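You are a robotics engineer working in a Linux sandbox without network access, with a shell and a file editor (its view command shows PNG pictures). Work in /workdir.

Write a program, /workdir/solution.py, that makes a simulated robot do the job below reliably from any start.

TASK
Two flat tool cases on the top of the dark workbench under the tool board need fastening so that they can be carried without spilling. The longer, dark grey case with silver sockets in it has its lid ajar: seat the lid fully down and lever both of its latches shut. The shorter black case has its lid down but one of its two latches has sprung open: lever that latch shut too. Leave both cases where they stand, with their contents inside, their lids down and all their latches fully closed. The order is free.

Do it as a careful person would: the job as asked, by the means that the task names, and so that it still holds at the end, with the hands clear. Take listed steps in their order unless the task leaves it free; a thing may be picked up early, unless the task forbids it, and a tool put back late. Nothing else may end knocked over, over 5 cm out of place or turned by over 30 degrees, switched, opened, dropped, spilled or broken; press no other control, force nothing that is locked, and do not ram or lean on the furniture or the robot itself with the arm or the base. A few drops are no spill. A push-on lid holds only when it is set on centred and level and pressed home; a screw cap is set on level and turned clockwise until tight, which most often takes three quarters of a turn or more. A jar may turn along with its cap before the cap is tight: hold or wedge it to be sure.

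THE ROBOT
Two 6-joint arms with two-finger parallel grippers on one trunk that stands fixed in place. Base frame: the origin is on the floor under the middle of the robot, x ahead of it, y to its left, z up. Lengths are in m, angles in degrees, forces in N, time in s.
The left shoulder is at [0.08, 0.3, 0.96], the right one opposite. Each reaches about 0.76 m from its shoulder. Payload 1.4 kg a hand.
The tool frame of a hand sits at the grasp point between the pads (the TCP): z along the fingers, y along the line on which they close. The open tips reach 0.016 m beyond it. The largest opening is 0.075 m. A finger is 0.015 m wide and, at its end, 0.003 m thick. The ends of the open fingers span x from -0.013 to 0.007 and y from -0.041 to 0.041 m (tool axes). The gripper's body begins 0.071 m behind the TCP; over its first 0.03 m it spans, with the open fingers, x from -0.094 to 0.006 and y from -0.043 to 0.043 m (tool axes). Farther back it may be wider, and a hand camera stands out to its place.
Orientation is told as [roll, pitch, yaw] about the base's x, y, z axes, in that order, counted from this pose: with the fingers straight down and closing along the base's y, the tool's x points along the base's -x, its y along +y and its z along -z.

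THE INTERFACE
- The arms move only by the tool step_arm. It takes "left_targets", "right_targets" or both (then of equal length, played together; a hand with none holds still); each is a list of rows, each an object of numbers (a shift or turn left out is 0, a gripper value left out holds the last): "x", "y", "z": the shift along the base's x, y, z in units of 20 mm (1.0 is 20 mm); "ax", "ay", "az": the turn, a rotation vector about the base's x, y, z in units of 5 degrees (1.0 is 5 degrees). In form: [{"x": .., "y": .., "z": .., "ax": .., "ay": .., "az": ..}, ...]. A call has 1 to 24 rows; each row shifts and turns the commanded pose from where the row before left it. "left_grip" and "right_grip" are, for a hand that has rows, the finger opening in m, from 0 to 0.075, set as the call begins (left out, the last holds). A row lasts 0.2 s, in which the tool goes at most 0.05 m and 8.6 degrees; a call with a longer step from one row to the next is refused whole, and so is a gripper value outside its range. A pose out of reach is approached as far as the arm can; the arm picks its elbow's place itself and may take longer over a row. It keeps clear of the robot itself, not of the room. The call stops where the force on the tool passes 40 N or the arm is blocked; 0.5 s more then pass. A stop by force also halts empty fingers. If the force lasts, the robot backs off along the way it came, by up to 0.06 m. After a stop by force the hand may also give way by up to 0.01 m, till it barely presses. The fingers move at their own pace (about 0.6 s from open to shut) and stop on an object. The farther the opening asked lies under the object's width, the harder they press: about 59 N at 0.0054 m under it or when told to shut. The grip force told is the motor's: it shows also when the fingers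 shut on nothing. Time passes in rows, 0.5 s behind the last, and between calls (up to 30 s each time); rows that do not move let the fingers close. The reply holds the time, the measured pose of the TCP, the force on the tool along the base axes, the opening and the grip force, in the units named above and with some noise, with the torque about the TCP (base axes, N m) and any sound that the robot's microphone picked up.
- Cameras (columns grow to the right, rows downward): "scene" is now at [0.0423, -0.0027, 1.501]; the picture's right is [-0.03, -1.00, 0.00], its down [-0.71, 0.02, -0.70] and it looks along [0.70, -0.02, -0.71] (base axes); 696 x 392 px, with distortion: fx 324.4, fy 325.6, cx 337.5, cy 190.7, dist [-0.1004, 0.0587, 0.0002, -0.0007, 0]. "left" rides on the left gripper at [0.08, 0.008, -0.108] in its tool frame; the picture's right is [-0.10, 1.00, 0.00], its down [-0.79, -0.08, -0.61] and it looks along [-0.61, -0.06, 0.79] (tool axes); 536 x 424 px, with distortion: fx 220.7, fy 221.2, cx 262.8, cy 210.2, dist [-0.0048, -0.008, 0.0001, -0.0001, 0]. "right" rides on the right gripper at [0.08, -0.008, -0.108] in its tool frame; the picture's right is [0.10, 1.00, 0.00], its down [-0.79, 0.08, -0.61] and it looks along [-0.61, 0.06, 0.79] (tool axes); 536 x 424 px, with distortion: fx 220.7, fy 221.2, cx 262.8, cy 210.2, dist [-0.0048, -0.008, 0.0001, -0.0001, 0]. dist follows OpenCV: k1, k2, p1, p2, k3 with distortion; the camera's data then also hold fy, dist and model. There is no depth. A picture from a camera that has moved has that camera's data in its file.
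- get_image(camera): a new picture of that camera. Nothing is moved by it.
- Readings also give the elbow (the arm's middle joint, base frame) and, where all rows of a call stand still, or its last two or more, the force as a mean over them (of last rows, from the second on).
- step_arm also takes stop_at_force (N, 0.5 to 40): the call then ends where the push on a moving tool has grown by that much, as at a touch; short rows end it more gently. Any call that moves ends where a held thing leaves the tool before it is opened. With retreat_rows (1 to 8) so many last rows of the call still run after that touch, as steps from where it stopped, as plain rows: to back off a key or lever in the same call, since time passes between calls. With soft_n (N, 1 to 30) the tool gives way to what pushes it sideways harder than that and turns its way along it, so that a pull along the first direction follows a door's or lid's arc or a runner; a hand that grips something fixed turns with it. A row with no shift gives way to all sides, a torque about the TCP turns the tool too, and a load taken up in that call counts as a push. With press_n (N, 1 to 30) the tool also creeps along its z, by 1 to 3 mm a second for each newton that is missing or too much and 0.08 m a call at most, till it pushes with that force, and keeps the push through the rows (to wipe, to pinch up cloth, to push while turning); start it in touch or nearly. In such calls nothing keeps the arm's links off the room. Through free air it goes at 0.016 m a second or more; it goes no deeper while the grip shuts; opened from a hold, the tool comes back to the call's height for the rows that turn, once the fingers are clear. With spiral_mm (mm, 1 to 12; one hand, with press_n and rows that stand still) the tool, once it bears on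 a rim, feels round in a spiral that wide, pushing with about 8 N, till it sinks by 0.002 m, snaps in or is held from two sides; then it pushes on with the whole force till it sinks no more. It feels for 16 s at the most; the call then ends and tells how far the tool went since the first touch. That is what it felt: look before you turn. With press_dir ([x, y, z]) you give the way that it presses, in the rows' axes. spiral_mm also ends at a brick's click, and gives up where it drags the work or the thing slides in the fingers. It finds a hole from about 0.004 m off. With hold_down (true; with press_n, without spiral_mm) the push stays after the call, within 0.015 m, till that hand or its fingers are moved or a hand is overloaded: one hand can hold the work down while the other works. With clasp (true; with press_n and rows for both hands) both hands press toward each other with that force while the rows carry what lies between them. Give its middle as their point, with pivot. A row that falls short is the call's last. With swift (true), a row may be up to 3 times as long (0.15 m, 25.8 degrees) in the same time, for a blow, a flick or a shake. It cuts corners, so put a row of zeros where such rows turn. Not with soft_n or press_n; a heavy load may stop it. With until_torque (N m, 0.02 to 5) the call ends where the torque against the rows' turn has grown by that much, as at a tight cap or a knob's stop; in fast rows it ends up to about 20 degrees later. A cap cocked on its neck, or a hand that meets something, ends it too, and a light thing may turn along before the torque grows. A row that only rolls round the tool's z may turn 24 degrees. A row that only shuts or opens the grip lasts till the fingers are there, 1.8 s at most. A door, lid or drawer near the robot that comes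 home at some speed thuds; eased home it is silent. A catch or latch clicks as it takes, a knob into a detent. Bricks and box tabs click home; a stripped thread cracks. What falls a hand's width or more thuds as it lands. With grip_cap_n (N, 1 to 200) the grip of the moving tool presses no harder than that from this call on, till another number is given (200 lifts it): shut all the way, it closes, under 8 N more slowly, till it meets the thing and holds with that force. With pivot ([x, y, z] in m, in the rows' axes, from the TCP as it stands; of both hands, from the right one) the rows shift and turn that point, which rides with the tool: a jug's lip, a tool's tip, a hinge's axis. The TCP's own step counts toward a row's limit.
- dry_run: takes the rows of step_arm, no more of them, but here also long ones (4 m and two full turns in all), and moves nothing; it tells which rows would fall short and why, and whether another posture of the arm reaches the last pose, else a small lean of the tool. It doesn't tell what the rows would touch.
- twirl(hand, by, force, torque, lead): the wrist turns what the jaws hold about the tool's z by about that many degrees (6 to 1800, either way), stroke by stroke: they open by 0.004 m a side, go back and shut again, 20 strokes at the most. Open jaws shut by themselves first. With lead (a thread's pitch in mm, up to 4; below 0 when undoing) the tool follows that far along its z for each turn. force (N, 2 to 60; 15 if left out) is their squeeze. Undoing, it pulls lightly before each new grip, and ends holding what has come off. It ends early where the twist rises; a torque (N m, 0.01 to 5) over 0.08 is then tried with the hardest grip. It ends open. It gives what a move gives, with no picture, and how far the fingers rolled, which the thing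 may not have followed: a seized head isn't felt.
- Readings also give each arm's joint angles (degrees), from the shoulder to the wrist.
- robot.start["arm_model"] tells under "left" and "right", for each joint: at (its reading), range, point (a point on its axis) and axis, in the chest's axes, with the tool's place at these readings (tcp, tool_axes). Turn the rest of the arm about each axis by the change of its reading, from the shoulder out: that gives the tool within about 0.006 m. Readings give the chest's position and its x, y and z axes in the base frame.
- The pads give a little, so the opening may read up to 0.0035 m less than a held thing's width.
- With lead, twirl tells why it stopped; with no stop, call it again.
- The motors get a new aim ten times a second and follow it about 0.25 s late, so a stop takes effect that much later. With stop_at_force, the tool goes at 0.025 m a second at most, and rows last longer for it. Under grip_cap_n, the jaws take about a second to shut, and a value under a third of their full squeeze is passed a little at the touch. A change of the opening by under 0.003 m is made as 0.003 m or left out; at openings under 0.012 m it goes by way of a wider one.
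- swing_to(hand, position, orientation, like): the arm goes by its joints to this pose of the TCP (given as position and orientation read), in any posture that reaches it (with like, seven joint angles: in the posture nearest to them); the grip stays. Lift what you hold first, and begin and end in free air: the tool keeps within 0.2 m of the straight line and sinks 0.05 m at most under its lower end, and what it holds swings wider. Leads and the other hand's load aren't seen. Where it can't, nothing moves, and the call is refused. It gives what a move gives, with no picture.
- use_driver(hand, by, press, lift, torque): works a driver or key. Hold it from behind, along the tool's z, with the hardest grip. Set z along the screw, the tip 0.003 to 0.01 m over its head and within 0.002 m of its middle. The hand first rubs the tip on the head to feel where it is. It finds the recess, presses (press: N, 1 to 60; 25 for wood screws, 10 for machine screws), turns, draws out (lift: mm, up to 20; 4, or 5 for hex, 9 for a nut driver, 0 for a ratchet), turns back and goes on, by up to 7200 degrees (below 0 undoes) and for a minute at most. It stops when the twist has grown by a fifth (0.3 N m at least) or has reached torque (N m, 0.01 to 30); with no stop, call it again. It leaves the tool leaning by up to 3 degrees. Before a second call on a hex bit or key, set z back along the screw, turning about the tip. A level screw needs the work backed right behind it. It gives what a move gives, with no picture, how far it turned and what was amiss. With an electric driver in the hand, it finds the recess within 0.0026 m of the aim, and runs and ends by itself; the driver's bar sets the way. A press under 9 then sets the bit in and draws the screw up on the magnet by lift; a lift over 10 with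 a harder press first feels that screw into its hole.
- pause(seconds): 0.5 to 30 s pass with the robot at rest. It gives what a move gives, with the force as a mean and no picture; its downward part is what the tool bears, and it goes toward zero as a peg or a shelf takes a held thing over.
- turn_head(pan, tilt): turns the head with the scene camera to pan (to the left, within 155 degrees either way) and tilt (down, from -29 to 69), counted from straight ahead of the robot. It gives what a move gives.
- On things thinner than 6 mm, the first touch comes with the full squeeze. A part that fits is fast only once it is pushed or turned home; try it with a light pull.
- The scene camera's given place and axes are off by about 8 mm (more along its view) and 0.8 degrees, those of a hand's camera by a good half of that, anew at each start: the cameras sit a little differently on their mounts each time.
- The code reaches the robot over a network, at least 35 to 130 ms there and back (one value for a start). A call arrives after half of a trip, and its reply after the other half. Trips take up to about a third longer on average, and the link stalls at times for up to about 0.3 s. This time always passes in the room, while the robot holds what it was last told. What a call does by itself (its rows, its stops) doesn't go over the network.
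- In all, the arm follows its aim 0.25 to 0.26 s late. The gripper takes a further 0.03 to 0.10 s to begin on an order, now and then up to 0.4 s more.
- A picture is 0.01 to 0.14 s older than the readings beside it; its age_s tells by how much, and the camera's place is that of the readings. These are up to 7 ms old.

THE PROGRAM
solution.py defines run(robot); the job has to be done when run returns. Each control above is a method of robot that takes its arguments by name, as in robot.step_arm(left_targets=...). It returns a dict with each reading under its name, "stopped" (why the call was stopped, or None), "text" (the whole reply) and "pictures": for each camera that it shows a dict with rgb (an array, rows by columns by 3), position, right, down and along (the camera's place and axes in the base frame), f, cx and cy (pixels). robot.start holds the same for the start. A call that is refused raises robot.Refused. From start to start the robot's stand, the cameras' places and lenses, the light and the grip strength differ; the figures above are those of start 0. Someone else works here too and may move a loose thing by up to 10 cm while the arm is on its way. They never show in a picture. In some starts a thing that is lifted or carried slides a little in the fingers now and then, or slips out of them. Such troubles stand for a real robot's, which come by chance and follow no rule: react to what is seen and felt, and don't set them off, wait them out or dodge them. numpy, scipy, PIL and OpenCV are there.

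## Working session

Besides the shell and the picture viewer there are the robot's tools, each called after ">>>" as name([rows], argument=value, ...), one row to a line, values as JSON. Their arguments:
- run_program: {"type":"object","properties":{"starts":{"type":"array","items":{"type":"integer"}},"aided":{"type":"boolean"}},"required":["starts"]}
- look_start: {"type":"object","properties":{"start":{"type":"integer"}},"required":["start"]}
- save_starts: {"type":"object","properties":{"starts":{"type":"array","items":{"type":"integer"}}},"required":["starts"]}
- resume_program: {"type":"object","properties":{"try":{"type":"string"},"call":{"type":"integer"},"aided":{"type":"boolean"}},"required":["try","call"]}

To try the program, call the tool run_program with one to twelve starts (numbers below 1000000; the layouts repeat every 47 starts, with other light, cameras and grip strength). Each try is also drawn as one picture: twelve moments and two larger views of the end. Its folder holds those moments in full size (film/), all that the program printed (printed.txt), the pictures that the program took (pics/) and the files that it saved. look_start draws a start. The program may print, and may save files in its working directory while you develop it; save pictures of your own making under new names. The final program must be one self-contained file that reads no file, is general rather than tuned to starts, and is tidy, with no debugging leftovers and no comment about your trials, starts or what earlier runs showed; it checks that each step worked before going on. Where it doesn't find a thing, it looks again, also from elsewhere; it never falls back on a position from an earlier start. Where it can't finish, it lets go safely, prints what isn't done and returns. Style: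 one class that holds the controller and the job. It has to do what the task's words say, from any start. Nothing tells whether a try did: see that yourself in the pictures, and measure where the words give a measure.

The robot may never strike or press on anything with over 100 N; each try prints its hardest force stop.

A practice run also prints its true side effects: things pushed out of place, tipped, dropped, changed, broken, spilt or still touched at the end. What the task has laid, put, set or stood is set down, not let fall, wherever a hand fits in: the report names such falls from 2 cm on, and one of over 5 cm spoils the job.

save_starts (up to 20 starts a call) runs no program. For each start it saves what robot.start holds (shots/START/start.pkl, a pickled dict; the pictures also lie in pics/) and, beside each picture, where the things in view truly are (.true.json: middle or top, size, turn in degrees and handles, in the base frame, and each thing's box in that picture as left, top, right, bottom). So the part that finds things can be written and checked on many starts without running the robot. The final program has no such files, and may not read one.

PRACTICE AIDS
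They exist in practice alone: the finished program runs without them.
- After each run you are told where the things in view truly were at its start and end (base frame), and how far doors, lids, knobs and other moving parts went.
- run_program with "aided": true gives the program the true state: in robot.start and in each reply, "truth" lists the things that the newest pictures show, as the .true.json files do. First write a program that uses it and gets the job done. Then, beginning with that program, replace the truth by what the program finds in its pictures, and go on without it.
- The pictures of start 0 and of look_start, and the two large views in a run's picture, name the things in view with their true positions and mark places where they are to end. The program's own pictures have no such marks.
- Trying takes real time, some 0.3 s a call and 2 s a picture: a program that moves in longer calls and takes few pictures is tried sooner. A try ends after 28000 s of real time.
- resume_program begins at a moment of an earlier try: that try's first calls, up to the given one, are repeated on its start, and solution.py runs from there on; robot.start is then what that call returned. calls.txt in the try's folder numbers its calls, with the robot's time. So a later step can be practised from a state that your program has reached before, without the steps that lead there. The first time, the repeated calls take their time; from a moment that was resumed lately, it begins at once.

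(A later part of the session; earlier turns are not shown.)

```bash
cd /workdir && cat p1.py && cat dev.py && cat ed.py && cat lg.py && cat lk.py
```

```text
"""Fastens two flat tool cases: seats the lids and levers the latches shut.

The cases slide at a touch, so a latch cannot simply be pushed home. It is swung up with one
finger, pinched by its top and bottom edges, and turned shut while the hand bears down on it.
The cases are found by fitting a model of their edges to the pictures.

A case's frame has its origin under the middle of its front wall, x into the case and z up.
"""
import itertools

import cv2
import numpy as np
from scipy.spatial.transform import Rotation

MM = 0.001
X, Y, Z = np.eye(3)
HANDS = ("left", "right")

# The cases (mm): length and depth, and the angles of lid and latches as the task describes them.
CASES = {"socket case": (260, 90, (30, 80, 80)), "bit case": (190, 80, (0, 0, 0))}
LID, LEFT_LATCH, RIGHT_LATCH = range(3)
PART_NAMES = ("lid", "left latch", "right latch")
BODY = -1
FLOOR, WALL, SEAM, HEIGHT, LID_RADIUS = 7.4, 6.3, 29.0, 49.5, 9.2
# A latch (mm): its pin in the case's frame, and its plate's extent from the pin when shut.
PIN_X, PIN_Z, PIN_SHARE = -3.0, 14.0, 0.37
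LATCH_FACE, LATCH_FOOT, LATCH_TOP, LATCH_HALF_WIDTH = -5.9, -1.9, 29.2, 16.5
RAISED, OPEN = 8.0, 80.0  # degrees: where a latch's hook meets its keeper, and where it hangs open

# The gripper (mm, tool axes, y from the pad): a finger's outline as the hand's camera sees it.
FINGER = np.array([[6.4, 18.8, -40], [6.3, 7.2, -12], [6, 2.4, 16], [5.2, 0, 16], [-7.2, 0.2, 16.3], [-28, 0.5, -9.2]])
TIP = 16.0
JOINT_STIFFNESS = np.array([80, 80, np.inf, 80, 10, 10, 10])  # N m per radian

# The face normals of a box with bevelled edges.
SLABS = np.array([[1, 0, 0], [0, 1, 0], [0, 0, 1], [0, 1, 1], [0, 1, -1],
                  [1, 0, 1], [1, 0, -1], [1, 1, 0], [1, -1, 0]], float)


# ---------------------------------------------------------------- frames

def turn(axis, degrees):
    return Rotation.from_rotvec(np.radians(degrees) * np.asarray(axis, float)).as_matrix()


def frame(rotation=np.eye(3), origin=(0, 0, 0)):
    f = np.eye(4)
    f[:3, :3], f[:3, 3] = rotation, origin
    return f


def apply(f, points):
    return np.asarray(points, float) @ f[:3, :3].T + f[:3, 3]


def difference(f, start):
    """The shift and the rotation vector that lead from start to f."""
    return np.r_[f[:3, 3] - start[:3, 3], Rotation.from_matrix(f[:3, :3] @ start[:3, :3].T).as_rotvec()]


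def stepped(f, step):
    return frame(Rotation.from_rotvec(step[3:6]).as_matrix() @ f[:3, :3], f[:3, 3] + step[:3])


def swing(centre, axis, degrees):
    """The turn about an axis through centre."""
    rotation = turn(axis, degrees)
    return frame(rotation, centre - rotation @ centre)


def pointing(down=0, yaw=0, roll=0):
    """The tool's axes with the fingers along x, then pitched down, yawed and rolled (degrees)."""
    return turn(Z, yaw) @ turn(Y, down - 90) @ np.diag([-1.0, 1, -1]) @ turn(Z, roll)


def heading(case):
    return np.degrees(np.arctan2(case["pose"][1, 0], case["pose"][0, 0]))


def overlap(case, other):
    """Whether two cases would stand well inside each other."""
    x, y, _ = (np.linalg.inv(other["pose"]) @ case["pose"])[:3, 3] / MM
    return abs(x) < 0.7 * other["depth"] and abs(y) < 0.4 * (case["length"] + other["length"])


def latch_side(latch):
    return 1 if latch == LEFT_LATCH else -1


def pin_place(case, latch):
    return np.array([PIN_X, latch_side(latch) * PIN_SHARE * case["length"], PIN_Z]) * MM


def pin_frame(case, latch):
    return case["pose"] @ frame(origin=pin_place(case, latch))


# ---------------------------------------------------------------- pictures

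def make_view(picture):
    """A picture prepared for fitting. Its first shade is high on wood and low on grey plastic, its second is brightness."""
    rgb = cv2.GaussianBlur(picture["rgb"].astype(np.float32), (0, 0), 0.6)
    grey = rgb.mean(2)
    yellow = 0.6 * rgb[..., 0] + 0.4 * rgb[..., 1] - rgb[..., 2]
    light = cv2.GaussianBlur(grey, (0, 0), 0.8) + 15
    warmth = cv2.GaussianBlur(yellow, (0, 0), 1.0) / light
    u, _, v = np.linalg.svd(np.array([picture[axis] for axis in ("right", "down", "along")], float).T)
    return dict(colour=np.dstack([grey, 1.5 * yellow]),
                shades=np.dstack([np.clip(warmth, -0.2, 0.3) / 0.1 + np.log(light) / 0.6, np.log(grey + 15)]),
                usable=np.pad(np.ones(np.subtract(grey.shape, 8), np.float32), 4),
                camera=frame(u @ v, picture["position"]),
                f=np.array([picture["f"], picture.get("fy", picture["f"])]),
                centre=np.array([picture["cx"], picture["cy"]]),
                distortion=picture.get("dist", [0] * 5))


def project(view, points):
    local = (points - view["camera"][:3, 3]) @ view["camera"][:3, :3]
    x, y = (local[..., i] / np.maximum(local[..., 2], 1e-3) for i in (0, 1))
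    r2 = np.minimum(x * x + y * y, 3.0)
    k1, k2, p1, p2, k3 = view["distortion"]
    radial = 1 + r2 * (k1 + r2 * (k2 + r2 * k3))
    bent = np.stack([x * radial + 2 * p1 * x * y + p2 * (r2 + 2 * x * x),
                     y * radial + 2 * p2 * x * y + p1 * (r2 + 2 * y * y)], -1)
    return bent * view["f"] + view["centre"]


def sample(image, pixels):
    grid = np.clip(pixels, -50, 5000).astype(np.float32).reshape(len(pixels), -1, 2)
    values = cv2.remap(image, grid, None, cv2.INTER_LINEAR, borderMode=cv2.BORDER_CONSTANT)
    return values.reshape(pixels.shape[:-1] + image.shape[2:])


def mask_gripper(view, tool, opening):
    """Marks as unusable what a hand's own gripper covers of its camera's picture."""
    cover = np.zeros(view["usable"].shape, np.uint8)
    outline = np.vstack([[6.4, 30, -60], FINGER, [-50, 1, -40]]) * MM + Y * opening / 2
    for side in (1, -1):
        cv2.fillPoly(cover, [project(view, apply(tool, outline * [1, side, 1])).round().astype(np.int32)], 1)
    cover[int(project(view, apply(tool, [0.006, 0, -0.046]))[1]):] = 1
    view["usable"] *= 1 - cv2.dilate(cover, np.ones((7, 7), np.uint8))


# ---------------------------------------------------------------- models
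# A thing is a dict with its "pose", the "angles" of its moving parts, and the function that
# gives its "edges" in a view: their points, directions, outward normals, parts and weights,
# whether they are on its rim, and the sign of the step in brightness across them (0: unknown).

def case_boxes(case):
    """A case as boxes with bevelled edges: (frame, half size, bevel, part)."""
    end, depth = case["length"] / 2 - 0.9, case["depth"]
    body, lid = frame(), frame(turn(Y, case["angles"][LID]), np.array([depth, 0, SEAM]) * MM)
    boxes = [(body, (0, -end, 0), (depth, end, FLOOR), FLOOR / 2, BODY),
             (body, (0, -end, FLOOR), (WALL, end, SEAM), 3.0, BODY),
             (body, (depth - WALL, -end, FLOOR), (depth, end, SEAM), 3.0, BODY),
             (body, (WALL, end - WALL, FLOOR), (depth - WALL, end, SEAM), 3.0, BODY),
             (body, (WALL, -end, FLOOR), (depth - WALL, WALL - end, SEAM), 3.0, BODY),
             (lid, (-depth, 0.4 - end, -0.4), (0, end - 0.4, HEIGHT - SEAM), LID_RADIUS, LID)]
    for latch in (LEFT_LATCH, RIGHT_LATCH):
        pin = pin_place(case, latch)
        lever, y, w = frame(turn(Y, -case["angles"][latch]), pin), pin[1] / MM, LATCH_HALF_WIDTH
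        plate = (lever, (LATCH_FACE, -w, LATCH_FOOT), (LATCH_FACE + 2.6, w, LATCH_TOP), 0.7, latch)
        hook = (lever, (LATCH_FACE + 2.6, -w, LATCH_TOP - 3), (2.6, w, LATCH_TOP), 0.7, latch)
        bracket = (body, (-5.9, y - w, PIN_Z - 4), (1, y + w, PIN_Z + 4), 0.7, BODY)
        keeper = (lid, (-4.8 - depth, y - w, 2.5), (3 - depth, y + w, 8.5), 0.7, LID)
        boxes += [plate, hook, bracket, keeper]
    return [(case["pose"] @ f @ frame(origin=np.add(low, high) / 2 * MM), np.subtract(high, low) / 2 * MM, bevel * MM, part)
            for f, low, high, bevel, part in boxes]


def edge_lines(half, bevel, chamfered, eye):
    """The lines that a box's edge shows, in the first quadrant of its cross-section: (place, normal)."""
    core = half - bevel
    sight = eye - core
    faces_seen = sight > bevel
    if chamfered:
        lines = [(core + (bevel, 0), np.array([0.92, 0.38])), (core + (0, bevel), np.array([0.38, 0.92]))]
        return [line for line, seen in zip(lines, faces_seen) if seen or sight.sum() > bevel]
    if faces_seen.all():
        return [(core + 0.7 * bevel, np.array([0.7, 0.7]))] if bevel < MM else []
    if not faces_seen.any():
        return []
    aside = np.array([-sight[1], sight[0]]) / np.hypot(*sight)
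    normal = sight * bevel / (sight @ sight) + aside * np.sign(aside.sum())
    return [(core + normal * bevel, normal)]


def corner_arc(half, radius, eye, signs):
    """Points, directions and normals along the outline of a box's round corner."""
    centre = (half - radius) * signs
    distance = np.linalg.norm(eye - centre)
    sight = (eye - centre) / distance
    aside = np.cross(sight, Z) / np.hypot(*sight[:2])
    angles = np.radians(np.arange(0, 360, 15))[:, None]
    normals = np.cos(angles) * aside + np.sin(angles) * np.cross(sight, aside) + sight * radius / distance
    normals = normals[(normals * signs > 0).all(1)]
    return np.stack([centre + normals * radius, np.cross(sight, normals), normals], 1)


def box_edges(box, eye, spacing):
    """Points, directions and normals along the lines that a box shows, a spacing (radians) apart."""
    f, half, bevel, part = box
    eye = (eye - f[:3, 3]) @ f[:3, :3]
    pieces = [np.zeros((0, 3, 3))]
    for axis, across in enumerate(([1, 2], [2, 0], [0, 1])):
        count = int(round(2 * (half[axis] - bevel) / (spacing * np.linalg.norm(eye))))
        for signs in np.array(list(itertools.product((1, -1), repeat=2))) if count else ():
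            for place, normal in edge_lines(half[across], bevel, part == BODY and bevel > MM, eye[across] * signs):
                line = np.zeros((count, 3, 3))
                line[:, 0, axis] = ((2 * np.arange(count) + 1) / count - 1) * (half[axis] - bevel)
                line[:, 0, across], line[:, 1, axis], line[:, 2, across] = place * signs, 1, normal * signs
                pieces.append(line)
    if bevel > 5 * MM:
        pieces += [corner_arc(half, bevel, eye, np.array(signs)) for signs in itertools.product((1, -1), repeat=3)]
    edges = np.concatenate(pieces) @ f[:3, :3].T
    edges[:, 0] += f[:3, 3]
    return edges


def cast(boxes, eye, points):
    """For the sight lines through points: how far each gets (1 at its point), and the normal of the face it meets."""
    reach, facing = np.full(len(points), np.inf), np.zeros((len(points), 3))
    for f, half, bevel, part in boxes:
        normals = f[:3, :3] @ SLABS.T
        start, way = (eye - f[:3, 3]) @ normals, (points - eye) @ normals + 1e-12
        cut = bevel * np.r_[[0.05] * 3, [1.0 if part == BODY else 0.8] * 6]
        extent = np.abs(SLABS) @ (half - 0.05 * MM) - cut
        low, high = (-extent - start) / way, (extent - start) / way
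        entries = np.minimum(low, high)
        face, entry = entries.argmax(1), entries.max(1)
        hit = (entry < np.maximum(low, high).min(1)) & (entry < reach) & (entry > 0)
        reach[hit] = entry[hit]
        facing[hit] = -np.sign(way[hit, face[hit]])[:, None] * (normals / np.linalg.norm(SLABS, axis=1)).T[face[hit]]
    return reach, facing


def case_edges(view, case):
    eye, up = view["camera"][:3, 3], case["pose"][:3, 2]
    boxes = case_boxes(case)
    pieces = [box_edges(box, eye, 3 / view["f"][0]) for box in boxes]
    part = np.repeat([box[3] for box in boxes], [len(piece) for piece in pieces])
    point, along, out = np.concatenate(pieces).transpose(1, 0, 2)
    for other in case.get("neighbours", ()):
        boxes += case_boxes(dict(other, pose=case["pose"] @ other["pose"]))
    seen = ((sample(view["usable"], project(view, point)) > 0) & ((point - case["pose"][:3, 3]) @ up > 2 * MM)
            & (cast(boxes, eye, point + 0.6 * MM * out * (part == LID)[:, None])[0] > 0.997))
    point, along, out, part = point[seen], along[seen], out[seen], part[seen]
    aside = np.cross(point - eye, along)
    aside *= (np.sign((aside * out).sum(1)) / np.linalg.norm(aside, axis=1))[:, None]
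    pixel = aside * np.linalg.norm(point - eye, axis=1, keepdims=True) / view["f"][0]
    reach, facing = cast(boxes, eye, np.vstack([point + k * pixel for k in (-1.2, 1.2, 3)]))
    reach, facing = reach.reshape(3, len(point)), facing.reshape(3, len(point), 3)
    rim = np.isinf(reach[1:]).all(0) & (aside @ up > -0.7)
    shade = np.where(np.isinf(reach), -0.7, np.minimum(facing @ up, 0.3))
    step = shade[1] - shade[0]
    sign = np.where(rim, 1, np.sign(step) * (np.abs(step) > 0.5) * np.isfinite(reach[1]))
    weight = np.where(rim, 2, np.where((sign != 0) | (part > LID), 1, 0.3))
    weight *= np.where((part <= LID) & (np.abs(along @ case["pose"][:3, 1]) > 0.95), 0.5, 1)
    weight *= ~((part > LID) & ((facing[0] * facing[1]).sum(1) > 0.99) & (np.abs(reach[:2] - 1) < 0.04).all(0))
    return dict(point=point, along=along, out=aside, part=part, rim=rim, sign=sign, weight=weight)


def finger_edges(view, gripper):
    rows = []
    for side in (1, -1):
        corners = apply(gripper["pose"], (FINGER * MM + Y * gripper["opening"] / 2) * [1, side, 1])
        stretches = ((12, side * Y), (14, side * Y), (1, Z), (4, -side * Y), (18, -side * Y))
        for start, way, (count, out) in zip(corners, np.diff(corners, axis=0), stretches):
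            rows += [(start + way * (i + 0.5) / count, way / np.linalg.norm(way), out) for i in range(count)]
    point, along, out = np.array(rows).transpose(1, 0, 2)
    ones = np.ones(len(point))
    return dict(point=point, along=along, out=out, part=BODY * ones, rim=ones > 0, sign=ones, weight=ones)


# ---------------------------------------------------------------- fitting

def in_picture(view, edges):
    """Pixels, outward normals and weights of the edges in a view."""
    pixels = project(view, edges["point"])
    along, out = (project(view, edges["point"] + 1e-4 * edges[way]) - pixels for way in ("along", "out"))
    length = np.linalg.norm(along, axis=1) + 1e-9
    normals = along[:, ::-1] * [1, -1] / length[:, None]
    normals *= np.where((out * normals).sum(1) < 0, -1, 1)[:, None]
    full_length = 1e-4 * view["f"][0] / np.linalg.norm(edges["point"] - view["camera"][:3, 3], axis=1)
    return pixels, normals, edges["weight"] * sample(view["usable"], pixels) * np.minimum(1, 1.3 * length / full_length)


def edge_offsets(view, edges, pixels, normals, sigma):
    """How far along their normals the picture's edges lie from the pixels, and how clear they are (0 to 1)."""
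    span = np.ceil(2.5 * sigma + 1)
    ticks = np.arange(-span, span + 0.1, 0.5)
    line = pixels[:, None] + normals[:, None] * ticks[:, None]
    aside = (normals[:, ::-1] * [1, -1])[:, None]
    profile = sum(sample(view["colour"], line + k * aside) for k in (-1.5, 0, 1.5)) / 3
    change = profile[:, 2:] - profile[:, :-2]
    slope = np.linalg.norm(change, axis=2)
    before, here, after = slope[:, :-2], slope[:, 1:-1], slope[:, 2:]
    rim, sign = edges["rim"][:, None], edges["sign"][:, None]
    peak = (here > before) & (here >= after) & (sign * (change[:, 1:-1, 0] + 2 * rim * change[:, 1:-1, 1]) >= 0)
    place = ticks[2:-2] + 0.25 * np.clip((after - before) / np.maximum(2 * here - before - after, 1e-6), -1, 1)
    clear = peak * here ** 2 / (here ** 2 + np.where(rim, 36, 9)) * np.exp(-0.5 * (place / sigma) ** 2)
    return (clear * place).sum(1) / (clear.sum(1) + 1e-9), clear.max(1)


def motions(thing, edges):
    """How each edge point moves with the thing's shift, its turn and the angles of its parts."""
    points, pose = edges["point"], thing["pose"]
    moves = np.zeros((len(points), 9, 3))
    moves[:, :3] = np.eye(3)
    moves[:, 3:6] = np.cross(np.eye(3), (points - pose[:3, 3])[:, None])
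    hinge, pin = apply(pose, np.array([[thing.get("depth", 0), 0, SEAM], [PIN_X, 0, PIN_Z]]) * MM)
    for part, at, way in ((LID, hinge, 1), (LEFT_LATCH, pin, -1), (RIGHT_LATCH, pin, -1)):
        moves[:, 6 + part] = way * np.cross(pose[:3, 1], points - at) * (edges["part"] == part)[:, None]
    return moves


def refine(view, thing, prior, spread, sigmas=(2, 1.5, 1, 0.8)):
    """Draws a thing's edges onto the picture's, within a spread (nine values) of the prior; adds how well they match."""
    for sigma in sigmas:
        edges = thing["edges"](view, thing)
        if len(edges["point"]) < 20:
            return dict(thing, match=0.0)
        pixels, normals, weight = in_picture(view, edges)
        nudged = project(view, edges["point"][:, None] + 1e-5 * motions(thing, edges))
        jacobian = ((nudged - pixels[:, None]) * normals[:, None]).sum(2) / 1e-5
        gone = np.r_[difference(thing["pose"], prior["pose"]), np.radians(thing["angles"] - prior["angles"])]
        step = np.zeros(9)
        for _ in range(4):
            offset, clear = edge_offsets(view, edges, pixels + normals * (jacobian @ step)[:, None], normals, sigma)
            weighted = jacobian.T * weight * clear / (clear + 0.2) * 0.2 / sigma ** 2
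            step += np.linalg.solve(weighted @ jacobian + np.diag(spread ** -2.0),
                                    weighted @ offset - (gone + step) / spread ** 2)
        thing = dict(thing, pose=stepped(thing["pose"], step), angles=thing["angles"] + np.degrees(step[6:]))
    return dict(thing, match=(weight * clear).sum() / (weight.sum() + 20))


def contrast_scores(view, origin, edges, steps, gap):
    """For each rigid step about origin: how well the picture's shades then differ across the edges."""
    rim, sign, normals = edges["rim"], edges["sign"], edges["normal"]
    weight = edges["weight"] * np.where(rim, 1, min(1, (1.5 / gap) ** 2))
    scores = []
    for some in np.array_split(steps, len(steps) // 2000 + 1):
        turned = (edges["point"] - origin) @ Rotation.from_rotvec(some[:, 3:]).as_matrix().transpose(0, 2, 1)
        pixels = project(view, turned + (origin + some[:, :3])[:, None])
        outer, inner = (sample(view["shades"], pixels + way * gap * normals) for way in (1, -1))
        seen = sample(view["usable"], pixels) * weight
        step = np.tanh(np.where(rim, (outer - inner)[..., 0] / 1.2, (outer - inner)[..., 1] / 0.25))
        scores.append((seen * np.where(sign == 0, np.abs(step), sign * step)).sum(1) / (seen.sum(1) + 0.25 * weight.sum()))
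    return np.concatenate(scores)


def search(view, thing, reach, count=4000, keep=3, gap=5.0):
    """The thing at those poses within reach (six half ranges) where its edges fit best."""
    edges = thing["edges"](view, thing)
    if edges["rim"].sum() < 15:
        return []
    _, edges["normal"], edges["weight"] = in_picture(view, edges)

    def some_of(weight, number):
        chosen = np.searchsorted(np.cumsum(weight) / weight.sum(), (np.arange(number) + 0.5) / number)
        return dict({key: values[chosen] for key, values in edges.items()}, weight=np.ones(number))

    rim, every, origin = some_of(edges["weight"] * edges["rim"], 60), some_of(edges["weight"], 160), thing["pose"][:3, 3]
    random = np.random.default_rng(0)
    steps = random.uniform(-1, 1, (count, 6)) * reach
    scores = contrast_scores(view, origin, rim, steps, gap)
    cell = np.minimum(reach, np.repeat([0.02, 0.12], 3))
    found = []
    for _ in range(keep):
        best, covariance = steps[np.argmax(scores)], np.diag(cell ** 2 / 4)
        scores[(np.abs(steps - best) <= cell / 2)[:, :3].all(1)] = -1
        for narrower in np.geomspace(gap, 1.2, 6):
            near = random.multivariate_normal(best, covariance, 400)
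            score = contrast_scores(view, origin, every, near, narrower) - 0.01 * ((near / (reach + 1e-9)) ** 2).sum(1)
            elite = near[np.argsort(-score)[:30]]
            best, covariance = elite.mean(0), 1.5 * np.cov(elite.T)
        found.append(dict(thing, pose=stepped(thing["pose"], best), contrast=score.max()))
    return found


def fit(view, thing, reach, **options):
    """The best fit of a rigid thing within reach of its pose."""
    spread = np.r_[np.maximum(reach, 1e-3), [1e-4] * 3]
    fits = [refine(view, start, thing, spread) for start in [thing] + search(view, thing, reach, **options)]
    return max(fits, key=lambda found: found["match"])


def with_angle(case, part, angle):
    angles = case["angles"].copy()
    angles[part] = angle
    return dict(case, angles=angles)


def lid_states(case):
    """The case with its lid as it may stand: down, or as last seen."""
    return [case] + ([with_angle(case, LID, 0)] if case["angles"][LID] > 5 else [])


def read_lid(view, case):
    """The lid's angle as the picture shows it."""
    def support(trial):
        edges = case_edges(view, trial)
        pixels, normals, weight = in_picture(view, edges)
        return weight @ (edge_offsets(view, edges, pixels, normals, 1.0)[1] - 0.35)

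    best = max((with_angle(case, LID, angle) for angle in range(0, 46, 2)), key=support)
    return refine(view, best, best, np.r_[[0.002] * 3, [0.01] * 3, 0.05, 1e-4, 1e-4], sigmas=(1, 0.8))["angles"][LID]


def unevenness(view, case, latch):
    """How much the brightness varies, but for a steady slope, where the latch's plain face should be."""
    plate = pin_frame(case, latch) @ frame(turn(Y, -case["angles"][latch]))
    spots = np.array([(LATCH_FACE, y, z) for y in np.linspace(-13, 13, 9) for z in np.linspace(2, 25, 12)])
    sight = view["camera"][:3, 3] - plate[:3, 3]
    pixels = project(view, apply(plate, spots * MM))
    seen = sample(view["usable"], pixels) > 0.9
    if -sight @ plate[:3, 0] < 0.3 * np.linalg.norm(sight) or seen.sum() < 30:
        return 0.12
    brightness = sample(view["shades"], pixels)[seen, 1]
    return np.std(brightness - spots[seen] @ np.linalg.lstsq(spots[seen], brightness, rcond=None)[0])


def read_latch(view, case, latch):
    """The latch's angle as the picture shows it, mainly by the slant of its sides."""
    def latch_edges(view, case):
        edges = case_edges(view, case)
        edges["weight"] = np.where(np.abs(edges["along"] @ case["pose"][:3, 1]) > 0.95, 1.0, 3.0) * (edges["weight"] > 0)
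        return {key: values[edges["part"] == latch] for key, values in edges.items()}

    def refined(start, sigmas):
        return refine(view, start, start, np.r_[[0.002] * 3, [1e-4] * 4, 0.2, 0.2], sigmas)

    fits = [refined(dict(with_angle(case, latch, angle), edges=latch_edges), (2.5, 1.5, 1)) for angle in (4, 18, 32, 46, 62, 80)]
    best = max(fits, key=lambda found: found["match"] - 2 * unevenness(view, found, latch))
    angle = refined(best, (1, 0.8, 0.8))["angles"][latch]
    return angle if angle < 55 else OPEN


import pickle as _pk, time as _time
np.set_printoptions(precision=1, suppress=True, linewidth=200, legacy='1.25')
class Dev(CaseFastener):
    known = {}
    lines = []
    count = 0
    def log(s, *a):
        s.lines.append(' '.join(str(x) for x in a)); open('log.txt', 'a').write(s.lines[-1] + '\n')
    def state(s):
        o = ''
        for n, k in (('socket set case', 'S'), ('bit case', 'B')):
            T = s.known
            if n + ' lid' not in T: continue
            o += ' ' + k + '[' + ' '.join('%.1f' % T[n + m]['now'] if n + m in T else '-' for m in (' lid', ' left latch', ' right latch')) + ']'
            o += ' '.join('%d' % round(1000 * (T[n + m]['pivot'][0] - s.first.setdefault(n + m, T[n + m]['pivot'][0]))) for m in (' left latch', ' right latch') if n + m in T)
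            if n in T: o += ' t%s' % T[n]['tilt']
        return o
    first = {}
    def call(s, control, **k):
        r = super().call(control, **k); s.count += 1
        t = r.get('truth')
        if t: s.known.update({a['name']: a for a in (t['things'] if isinstance(t, dict) else t)})
        if control == 'get_image': s.picture = r['pictures'][k['camera']]
        return r
    def move(s, hand, *aims, **k):
        import sys
        f = sys._getframe(1); who = f.f_code.co_name
        if who in ('steer', 'shift'): who = f.f_back.f_code.co_name + '*'
        try: return super().move(hand, *aims, **k)
        finally:
            aim = aims[-1]; d = difference(s.pose(hand), aim) * np.repeat([1000, 57.3], 3)
            tip = s.fingertip(hand, *s.job) if getattr(s, 'job', None) else s.pose(hand)[:3, 3] * 1000
            extra = [l for l in s.now['text'].split('\n') if not l.startswith(('left_', 'right_', 'left joints', 'right joints', 'time', 'chest', 'head', 'stops so'))]
            extra = ['BLOCKED' if 'blocked' in l else l[:70] for l in extra]
            _pk.dump(dict(n=s.count, who=who, hand=hand, aim=aim, pose=s.pose(hand), now={a: b for a, b in s.now.items() if a not in ('pictures', 'truth', 'text')}), open('moves.pkl', 'ab'))
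            s.log('%3d %-12s' % (s.count, who), hand[0], tip, 'p%.0f' % np.degrees(np.arcsin(s.pose(hand)[2, 2])), 'e', d[:3].round(), d[3:].round(), 'F', s.now[hand + '_contact_force'], 'T%.2f' % s.now[hand + '_torque'][1], 'w%.1f' % (1000 * s.opening(hand)), *extra, s.state())
    def fingertip_at(s, case, latch, *a):
        s.job = (case, latch); return super().fingertip_at(case, latch, *a)
    def park(s, hand):
        s.job = None; super().park(hand)
    def hand_view(s, hand):
        s.last_view = v = super().hand_view(hand); return v
    def look(s, hand, case, reach, parts=()):
        import sys
        who = sys._getframe(1).f_code.co_name; out = None; t0 = _time.process_time()
        try:
            out = super().look(hand, case, reach, parts); return out
        finally:
            strip = lambda c: c and {**c, 'edges': None, 'neighbours': [{**n, 'edges': None, 'neighbours': ()} for n in c.get('neighbours', ())]}
            if hand in s.mount:
                _pk.dump(dict(picture=s.picture, camera=s.last_view['camera'], tool=s.pose(hand), opening=s.opening(hand), prior=strip(case), reach=reach, parts=parts, out=strip(out), known=dict(s.known), hand=hand), open('look_%03d_%s.pkl' % (s.count, who), 'wb'))
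            if out:
                if getattr(s, 'job', None): s.job = (out, s.job[1])
                s.log('%3d LOOK' % s.count, who, 'match %.2f' % out['match'], 'moved', difference(out['pose'], case['pose']) * np.repeat([1000, 57.3], 3), 'angles', out['angles'], *(('tip', s.fingertip(hand, *s.job)) if getattr(s, 'job', None) else ()), s.state())
            else: s.log('%3d LOOK' % s.count, who, 'FAILED')
    def locate(s, name):
        c = super().locate(name); s.log('%3d SCENE' % s.count, name, 'match %.2f %.2f' % (c['match'], c['contrast']), c['pose'][:3, 3] * 1000, '%.1f' % heading(c)); return c


def run(robot):
    Dev(robot).run()
import re
class Ed:
    def __init__(s,f='p2.py'): s.f=f;s.s=open(f).read()
    def sub(s,a,b):
        assert s.s.count(a)==1,(s.s.count(a),a)
        s.s=s.s.replace(a,b)
    def method(s,name,new):
        t=s.s;a=t.index('    def %s('%name); m=re.search(r'\n    (def |# ---)|\n\n\ndef ',t[a+10:]); b=a+10+m.start()
        s.s=t[:a]+new.rstrip('\n')+'\n'+t[b:] if new else t[:a]+t[b+1:]
    def save(s): open(s.f,'w').write(s.s)
import sys,glob,re
r=glob.glob("runs/%03d_start%s"%(int(sys.argv[1].split(":")[0]),(sys.argv[1]+":*").split(":")[1]))[0]
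lo,hi=(int(sys.argv[2]),int(sys.argv[3])) if len(sys.argv)>3 else (0,9999)
pat=sys.argv[4] if len(sys.argv)>4 else (sys.argv[2] if len(sys.argv)==3 else '')
last={}
for l in open(r+'/log.txt'):
    n=int(l.split()[0]);l=l.rstrip()
    m=re.search(r'  ?S\[.*| B\[.*',l);st=m.group(0) if m else '';l=l[:len(l)-len(st)]
    if not lo<=n<=hi or ' park ' in l or 'face*' in l or not re.search(pat,l): continue
    o=''
    for k,v in re.findall(r'([SB])(\[[^SB]*)',st):
        v=v.strip().replace('-0.0','0').replace('80.0','80').replace('0.0','0') if 0 else v.strip().replace('-0.0 ','0 ').replace('80.0','80')
        if last.get(k)!=v: o+=' '+k+v
        last[k]=v
    l=re.sub(r'\. ',' ',l);l=re.sub(r'\.\]',']',l);l=re.sub(r'\s+',' ',l).replace('[ ','[').replace(' ]',']').replace('-0 ','0 ').replace('-0]','0]')
    l=re.sub(r'F \[(\S+), (\S+), (\S+)\]',lambda m:'F%.0f,%.0f'%(float(m[1]),float(m[3])),l)
    print(l.strip()+o)
from vt2 import *
import sys
def loadlook(f):
    d=pickle.load(open(f,'rb'));v=make_view(d['picture']);v['camera']=d['camera'];mask_gripper(v,d['tool'],d['opening'])
    for k in('prior','out'):
        if d[k]: d[k]['edges']=case_edges
    d['view']=v;d['true']=truecases(d['known'])[0 if d['prior']['length']>200 else 1]
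    return d
def show(f,sc=3,size=(300,180),k=None,d=None):
    d=d or loadlook(f);k=k or d['out'] or d['prior'];v=d['view']
    pins=[pin_frame(k,l)[:3,3] for l in(1,2)];at=min(pins,key=lambda p:np.linalg.norm(p-d['tool'][:3,3]))
    if 'face' in f: at=(at+k['pose'][:3,3])/2
    a=over(d['picture']['rgb'],v,k,at,sc,size);b=over(d['picture']['rgb'],v,dict(k,edges=lambda *a:dict(point=[])),at,sc,size)
    cv2.putText(a,f.split('/')[-1],(30,40),0,.6,(0,255,255),2)
    return a,b
if __name__=='__main__':
    r=glob.glob('runs/%03d_start%s'%(int(sys.argv[1].split(':')[0]),(sys.argv[1]+':*').split(':')[1]))[0];ims=[]
    for n in sys.argv[2:]:
        f=glob.glob(r+'/look_%03d_*'%int(n))[0];ims+=show(f)
    grid(ims,2)
```

```bash
cd /workdir && python lg.py 36:5 0 9999 'LOOK|pinch|lever|slide|SCENE|let_go' | tail -75; cat runs/036_start5/printed.txt
```

```text
57 lever l [-2.6 -3.4 -2.9] p-4 e [17 -2 103] [-10 -19 2] F0,-0 T-0.21 w31.7 heard: click BLOCKED S[0 0 80]5 3 t0
58 lever l [-3 -3.6 -3.4] p-3 e [-1 0 11] [0 -1 0] F3,4 T0.21 w31.7 S[0 0.0 80]5 3 t1
59 let_go l [-3.2 -4.1 -11.4] p-2 e [0 0 17] [-1 -2 0] F0,3 T0.13 w59.4 S[0 0.0 80]5 3 t0
60 let_go* l [-31.6 -4.6 -31.4] p-4 e [4 -3 -4] [0 1 -1] F4,-1 T-0.10 w59.7
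62 LOOK look_at_latch match 0.71 moved [-2.1 -2.7 1.1 0.2 0.4 0.1] angles [0.3 1.1 80] tip [-30 3 -14]
65 SCENE socket case match 0.53 0.54 [593.9 51.1 1075.1] -1.3
67 LOOK face match 0.70 moved [-6.5 1.7 4.8 -3.1 -1 2.4] angles [0.1 0 80]
70 LOOK look_at_latch match 0.73 moved [0.6 -1.8 5.5 -0.2 -0.4 0.1] angles [0.1 0 80] tip [-58.9 2.5 -14.4]
84 LOOK come_before match 0.58 moved [2.8 -4.6 -0.9 -0.1 -0.4 0.7] angles [0.1 0 16.2] tip [-11.3 4.2 -6.7] S[0 0.0 15.6]6 7 t0
86 slide_in* r [-9.2 2.6 -11.5] p2 e [-4 0 2] [0 0 -1] F-7,-1 T0.01 w64.4
88 slide_in* r [-4.8 -0.2 -9.5] p2 e [-4 -1 2] [0 0 -1] F-7,-1 T-0.03 w58.4
89 slide_in* r [-0.7 0.7 -9.2] p2 e [-4 -1 2] [0 -1 -1] F-5,-0 T-0.02 w58.4
90 slide_in* r [2 0 -8.6] p2 e [-4 -1 2] [0 -1 -1] F-4,-1 T-0.05 w58.4
91 LOOK straddle match 0.59 moved [0.7 -0.4 -0.7 -0.2 0 -0.1] angles [0.1 0 16.2] tip [1.4 0.4 -8.2]
92 pinch r [0.3 -0.1 -4.2] p14 e [-6 -2 22] [2 -2 -1] F1,5 T0.10 w58.1
93 pinch r [0 0.6 -3.7] p14 e [-5 -1 16] [2 -2 -1] F-1,3 T0.13 w43.9 S[0 0.0 15.6]6 6 t0
94 pinch* r [0.5 0.6 -4.1] p14 e [-8 -1 15] [2 -2 -1] F-7,2 T0.11 w43.9
95 pinch r [1.7 0.6 -2.3] p13 e [-6 -1 12] [1 -2 -1] F-4,3 T-0.01 w32.7 S[0 0.0 16.0]7 8 t0
96 lever r [-4.9 4.3 -9.9] p-4 e [11 12 89] [12 -15 2] F4,8 T-0.72 w32.7 S[0 0.0 5.4]4 3 t0
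97 lever r [-5.8 5.1 -10.2] p-6 e [12 10 97] [13 -16 0] F3,8 T-0.59 w32.3 S[0 0.0 4.9]4 3 t0
98 lever r [-6.2 5.6 -10.8] p-9 e [15 10 96] [13 -17 -1] F3,9 T-0.49 w32.3 S[0 0.0 2.5]4 2 t0
99 lever r [-6.8 3.7 -5.2] p-7 e [-1 -2 17] [1 -2 0] F-3,1 T0.08 w32.3 S[0 0.0 2.5]3 1 t1
100 let_go r [-7.6 3.4 -13] p-5 e [-1 -2 23] [2 -3 -1] F-1,2 T-0.03 w60.1 heard: click S[0 0.0 0.0]3 2 t0
101 let_go* r [-37.1 8.7 -38.6] p-8 e [2 2 -3] [0 0 0] F7,1 T-0.05 w60.4
103 LOOK look_at_latch match 0.65 moved [-5 0.8 1.9 0.3 -0.2 -0.6] angles [0.1 0 -0.6] tip [-27 -0.5 -11.4]
106 SCENE socket case match 0.55 0.53 [593.6 49.1 1074.2] -1.3
108 LOOK face match 0.80 moved [-6.3 -9.1 16.5 -5.8 -2.7 1.8] angles [0.1 -1.2 -1.8]
111 SCENE bit case match 0.58 0.61 [577.8 -194 1078.3] -2.1
113 LOOK face match 0.70 moved [3.9 -3.6 10.7 -3.9 -4.8 4.5] angles [0.1 80 -3.9]
116 SCENE bit case match 0.58 0.57 [578.8 -195.2 1076.8] -1.0
118 LOOK face match 0.71 moved [5.3 -1.4 13.8 -3.7 -3.5 3.9] angles [0.2 80 -1.5]
121 LOOK look_at_latch match 0.66 moved [-6.6 -0.4 0.1 -0.8 -0.7 -1.8] angles [0.2 80 -1.5] tip [-53 -3.3 -9]
136 LOOK come_before match 0.56 moved [3.8 -0.9 -1.1 -0.6 -1 -1] angles [0.2 11.7 -1.5] tip [-11.8 0.7 -7.3] B[0 15.2 0.0]4 -1 t2
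137 slide_in* r [-10.1 -0.2 -14.3] p4 e [-2 -1 -3] [0 1 0] F-5,-0 T0.01 w60.4
139 slide_in* r [-6.9 0 -9.3] p4 e [-3 -1 -3] [0 0 0] F-6,1 T0.06 w48.5
140 slide_in* r [-2.3 0.6 -6.7] p5 e [-3 0 -1] [0 0 0] F-4,-0 T-0.01 w48.5
142 slide_in* r [2 0.8 -5.8] p5 e [-3 0 2] [0 0 1] F-5,-3 T-0.08 w52.5
144 LOOK straddle match 0.60 moved [-0.6 -0.4 -0.6 0.2 0.2 -0.4] angles [0.2 11.7 -1.5] tip [2.2 1 -8.4]
145 pinch r [2 0.9 -7.2] p18 e [-4 -1 18] [2 -3 1] F-2,4 T0.12 w57.4 B[0 15.2 0.0]5 -2 t2
146 pinch r [0.6 1.2 -7.3] p17 e [-3 -1 12] [1 -1 1] F-2,2 T-0.05 w44.2 B[0 15.2 0.0]4 -2 t2
147 pinch* r [1 1.2 -7.7] p17 e [-6 -1 12] [1 -2 1] F-6,3 T0.12 w44.2
148 pinch* r [3.4 1.6 -6.6] p17 e [-7 0 13] [1 -2 1] F-7,3 T0.12 w44.2 B[0 15.2 0.0]6 -2 t2
149 pinch r [3.8 1.5 -3] p17 e [-5 0 11] [0 -2 1] F-4,1 T-0.03 w32.7 B[0 15.8 0.0]7 -1 t3
150 lever r [-0.1 1.3 4.5] p3 e [10 5 107] [6 -19 1] F0,-0 T-0.24 w32.3 BLOCKED B[0 11.4 0.0]3 1 t4
151 lever r [3.2 2.4 9.8] p-1 e [15 8 103] [7 -18 0] F0,-0 T-0.21 w32.3 BLOCKED B[0 11.7 0.0]5 1 t8
152 lever r [6.4 4.3 15.7] p-4 e [18 10 104] [7 -18 0] F-1,-1 T-0.19 w32.3 BLOCKED B[0 12.4 0.0]7 0 t12
153 lever r [3.8 4.9 10] p-4 e [-2 0 6] [0 0 0] F-4,2 T-0.13 w32.3 B[0 8.1 0.0]6 -1 t8
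154 let_go r [0.2 5 -10.5] p-5 e [-2 0 0] [0 1 0] F0,2 T0.07 w60.4 B[0 8.4 0.0]3 -5 t2
155 let_go* r [-27.3 4 -21] p-6 e [2 -1 -13] [-1 2 0] F7,0 T-0.10 w60.4
157 LOOK look_at_latch match 0.67 moved [-3.9 8 0 0.2 0.7 -1.1] angles [0.2 7.7 -1.5] tip [-29.4 -10.2 -2.2]
161 LOOK come_before match 0.63 moved [0.8 -0.2 0 0.3 0.1 -0.2] angles [0.2 7.6 -1.5] tip [-13 0.9 -8.1]
162 slide_in* r [-11.3 0.8 -12] p4 e [-3 -2 -16] [-1 3 0] F-3,-0 T0.08 w60.4
164 slide_in* r [-7.9 0.5 -7.8] p4 e [-4 -2 -15] [-1 3 0] F-7,-1 T-0.01 w53.5
165 slide_in* r [-3.5 -0.2 -7.6] p5 e [-4 -2 -15] [-1 3 0] F-3,0 T0.00 w53.5
166 slide_in* r [0.2 0.1 -7.2] p5 e [-4 -2 -14] [-1 3 0] F-5,-2 T-0.04 w53.5
167 LOOK straddle match 0.59 moved [-0.2 -2.1 -0.2 0 0.2 -0.1] angles [0.2 7.6 -1.5] tip [0.2 2.2 -6.8]
168 pinch r [-0.4 3 -9.2] p18 e [-6 -2 14] [2 -1 -1] F-0,5 T0.04 w53.1
169 pinch r [-2.2 2.3 -10] p18 e [-6 -3 9] [1 0 0] F-1,3 T0.06 w43.9
170 pinch* r [-1.4 2.2 -10.1] p18 e [-9 -3 8] [1 -1 0] F-8,3 T0.13 w43.9
171 pinch r [-1.9 2.6 -3.3] p18 e [-8 -3 9] [1 -1 0] F-5,2 T-0.08 w31.7 B[0 9.9 0.0]4 -5 t2
172 lever r [-22 6.6 -108] p-13 e [7 2 -6] [0 -4 0] F-0,2 T-0.11 w0.0 stopped in row 15 (right hand): the held thing left the tool; the comm B[0 55.9 0.0]31 -6 t3
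174 let_go r [-30.7 2.5 -134.9] p-13 e [0 1 1] [0 0 0] F1,1 T0.01 w60.1
175 let_go* r [-59.1 2.6 -138.2] p-14 e [2 0 -4] [0 1 0] F4,-4 T-0.03 w60.1
178 SCENE bit case match 0.57 0.54 [591.6 -188.2 1077.2] -16.3
180 LOOK face match 0.57 moved [2.7 -2 7.2 -2.8 2.4 4] angles [0.8 80 7.7]
183 SCENE bit case match 0.56 0.52 [592.6 -188.6 1076.2] -16.4
185 LOOK face match 0.68 moved [6.8 -1.4 8.5 -4.1 -2.4 3.8] angles [0.4 54.7 0]
188 LOOK look_at_latch match 0.56 moved [-4.6 -2.4 3.5 -0.6 -0.7 -1.8] angles [0.4 80 0] tip [-54.6 -0.9 -11.3]
203 LOOK come_before match 0.47 moved [-0.7 -11.7 0.5 -0.5 1.9 -0.2] angles [0.4 80 0] tip [-9.9 12.7 -2.3] B[0 22.2 0.0]43 -8 t3
221 LOOK come_before match 0.45 moved [0 -14.2 -0.3 -1.4 -4.5 2.9] angles [0.4 43.9 0] tip [-5.8 15.4 -1.3] B[0 20.1 0.0]47 -9 t3
244 LOOK come_before match 0.45 moved [-3.9 -1.7 0.1 0.6 -0.2 -6.8] angles [0.4 80 0] tip [-12.1 1.5 -1.2]
246 let_go r [-12.7 2.6 0.3] p11 e [0 1 1] [0 0 0] F-1,-0 T-0.10 w60.1
247 let_go* r [-39.2 1.6 -4] p10 e [4 2 -7] [0 1 0] F4,-1 T0.05 w60.1
250 SCENE bit case match 0.56 0.55 [599.4 -181.3 1075.8] -24.2
252 LOOK face match 0.68 moved [3.2 -2.4 4.8 -3.9 -1.4 3.2] angles [0.5 20.8 -3.3]
bit case: the right arm was stopped: stopped in row 15 (right hand): the held thing left the tool; the commanded pose is now the measured one
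bit case: the latch does not come up
Not done: the bit case is not seen to be fastened (left latch).
```

```bash
cd /workdir && python lg.py 36:3 118 200 'LOOK|pinch|lever|slide|come|let_go' | head -70; cat runs/036_start3/printed.txt
```

```text
122 LOOK face match 0.65 moved [9.6 -4.9 -10.6 0.6 -1.8 1.8] angles [0.2 80 -1.8] S[0.0 0.0 0.0]4 5 t0 B[0 80 0.0]0 0 t2
125 LOOK look_at_latch match 0.62 moved [2.1 1.2 -0.3 0.2 0.4 -1.4] angles [0.2 80 -1.8] tip [-61.8 -3.7 -9.3]
138 come_before* r [-5.2 0.4 -3.1] p3 e [-1 3 2] [-1 -1 0] F-0,2 T0.06 w59.9 B[0 15.7 0.0]5 -2 t2
139 come_before* r [-5.9 0.3 -8.5] p3 e [-2 3 1] [-1 -1 0] F0,2 T0.09 w59.9
140 LOOK come_before match 0.48 moved [3.3 2.4 1 -1 -2 -2.4] angles [0.2 12.1 -1.8] tip [-11.8 -2.8 -7.7]
141 slide_in* r [-10.1 -2.5 -15.7] p2 e [-3 2 -7] [-1 -1 0] F-7,0 T-0.01 w59.9
143 slide_in* r [-5.6 -1.6 -3.9] p3 e [-4 2 -2] [-1 -1 -1] F-5,0 T0.01 w45.8
145 slide_in* r [-4 -1.5 -9.2] p3 e [-6 2 -2] [-1 -1 -1] F-11,0 T0.16 w54.7
146 slide_in* r [-3.6 -1.4 -9.3] p3 e [-9 1 -3] [-1 -1 -1] F-19,-2 T0.33 w54.5
147 slide_in* r [-3 -1.2 -10] p2 e [-13 1 -4] [-1 -1 -1] F-28,-1 T0.75 w54.5
150 slide_in* r [-4.2 -0.9 -8.9] p2 e [-4 1 -5] [-1 0 -1] F-7,1 T0.31 w48.3
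151 LOOK straddle match 0.59 moved [0.2 0.9 0.3 0.6 0.7 -0.3] angles [0.2 12.1 -1.8] tip [-4.8 -1.8 -9.9]
152 slide_in* r [-4.6 -2.1 -10.1] p2 e [-7 0 -8] [-1 0 -1] F-15,-0 T0.17 w48.3
153 slide_in* r [-4.3 -1.7 -10.7] p1 e [-11 0 -11] [-1 0 -1] F-25,-2 T0.51 w48.3
154 slide_in* r [-3.5 -1.8 -11.1] p1 e [-13 -1 -13] [-2 1 -1] F-33,-2 T0.67 w48.3
155 slide_in* r [-5 -0.9 -10] p1 e [-5 0 -12] [-2 1 -1] F-13,1 T0.53 w48.3
156 LOOK straddle match 0.59 moved [-0.1 0.8 0 -0.1 0 0.2] angles [0.2 12.1 -1.8] tip [-4.6 -1.6 -10]
157 slide_in* r [-4.2 -1.9 -10.4] p0 e [-8 -1 -15] [-2 1 -1] F-23,-3 T0.43 w48.3
158 slide_in* r [-3.4 -2.1 -10.4] p0 e [-11 -2 -19] [-2 2 -1] F-30,-3 T0.59 w48.3
159 slide_in* r [-2.8 -2.3 -10.2] p-2 e [-14 -3 -22] [-2 3 -1] F-34,-2 T0.69 w48.3
160 slide_in* r [-4.5 -0.7 -9.1] p-1 e [-6 -2 -20] [-3 3 -1] F-10,2 T0.62 w48.3
161 LOOK straddle match 0.50 moved [-0.2 1 0.7 0 -0.1 0.1] angles [0.2 12.1 -1.8] tip [-4.2 -1.7 -9.9]
162 slide_in* r [-4.1 -1.3 -10.3] p-2 e [-9 -2 -25] [-3 3 -1] F-23,-3 T0.38 w48.5
163 slide_in* r [-3.6 -1.8 -10.5] p-3 e [-12 -3 -29] [-3 4 -1] F-28,-2 T0.58 w48.5
164 slide_in* r [-4.9 -0.8 -9.8] p-2 e [-3 -2 -28] [-3 4 -1] F-8,1 T0.47 w48.5
165 LOOK straddle match 0.46 moved [-0.4 0.5 0.3 -0.3 -0.1 0.2] angles [0.2 12.1 -1.8] tip [-4.2 -1.3 -9.8]
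167 let_go r [-5.7 -1.3 -14.6] p-1 e [-2 1 1] [-1 -1 0] F-1,2 T0.09 w60.2
168 let_go* r [-33.8 -0.3 -23.7] p-2 e [1 2 -10] [-1 0 0] F4,-1 T0.08 w60.2
173 LOOK face match 0.65 moved [7.9 -5.3 -9.7 -0.2 -4.7 3.6] angles [-0.1 4 -0.7]
179 LOOK face match 0.69 moved [7.8 -3.3 -8.3 0.3 -2.6 3] angles [0.1 16 -3]
182 LOOK look_at_latch match 0.59 moved [2 -0.4 0.3 -0.1 0.5 -0.5] angles [0.1 7.8 -3] tip [-60.1 -0.6 -9.9]
183 come_before* r [-11.9 0.7 -2.3] p4 e [-4 0 -2] [-1 -1 -1] F-6,-1 T-0.07 w60.0
184 come_before* r [-11 0.7 -5.8] p4 e [-3 1 1] [-1 -1 -1] F-0,2 T0.09 w60.0
185 LOOK come_before match 0.50 moved [0.8 0.1 0.7 -0.5 -0.4 -0.2] angles [0.1 10 -3] tip [-11.9 0.5 -5.9]
187 slide_in* r [-9.8 0.4 -11.7] p3 e [-4 1 -3] [-1 -1 -1] F-5,-0 T-0.01 w65.0
189 slide_in* r [-5.6 -0.5 -7.8] p4 e [-4 0 -2] [-1 -1 0] F-4,-2 T-0.03 w59.1
190 slide_in* r [-1.5 -0.2 -7.4] p4 e [-4 0 -1] [-1 -1 0] F-4,-0 T-0.07 w59.1
191 slide_in* r [1.5 0.4 -8.2] p4 e [-4 1 -2] [-1 -1 0] F-4,0 T-0.04 w59.1
192 LOOK straddle match 0.52 moved [-0.1 0 0 0.2 0.6 0.2] angles [0.1 10 -3] tip [1.7 0.4 -8.5]
193 pinch r [3.2 0.9 -7.2] p16 e [-4 1 19] [1 -4 0] F0,4 T0.07 w58.9
194 pinch r [2.4 1.2 -7.6] p16 e [-3 1 12] [1 -3 0] F2,1 T0.05 w43.9
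195 pinch* r [2.6 1.2 -7.8] p16 e [-4 1 12] [0 -3 0] F-3,2 T0.03 w43.9
196 pinch* r [2.6 1.1 -7.7] p16 e [-5 1 11] [0 -3 0] F-3,2 T0.13 w43.7
197 pinch* r [2.8 1.2 -7.6] p16 e [-7 1 11] [0 -3 0] F-6,3 T0.10 w43.7
198 pinch r [2.5 0.8 -3.2] p15 e [-6 1 10] [0 -3 0] F-5,1 T-0.03 w32.3 B[0 15.9 0.0]5 -1 t2
199 lever r [-2.6 1 7.2] p4 e [9 2 109] [6 -21 0] F-1,-1 T-0.21 w31.9 BLOCKED B[0 14.7 0.0]3 1 t5
200 lever r [-1.9 2 -1.3] p-5 e [16 4 89] [5 -15 -1] F-2,0 T-0.13 w32.5 BLOCKED B[0 1.2 0.0]5 0 t2
bit case: the fingers did not get round the latch
```

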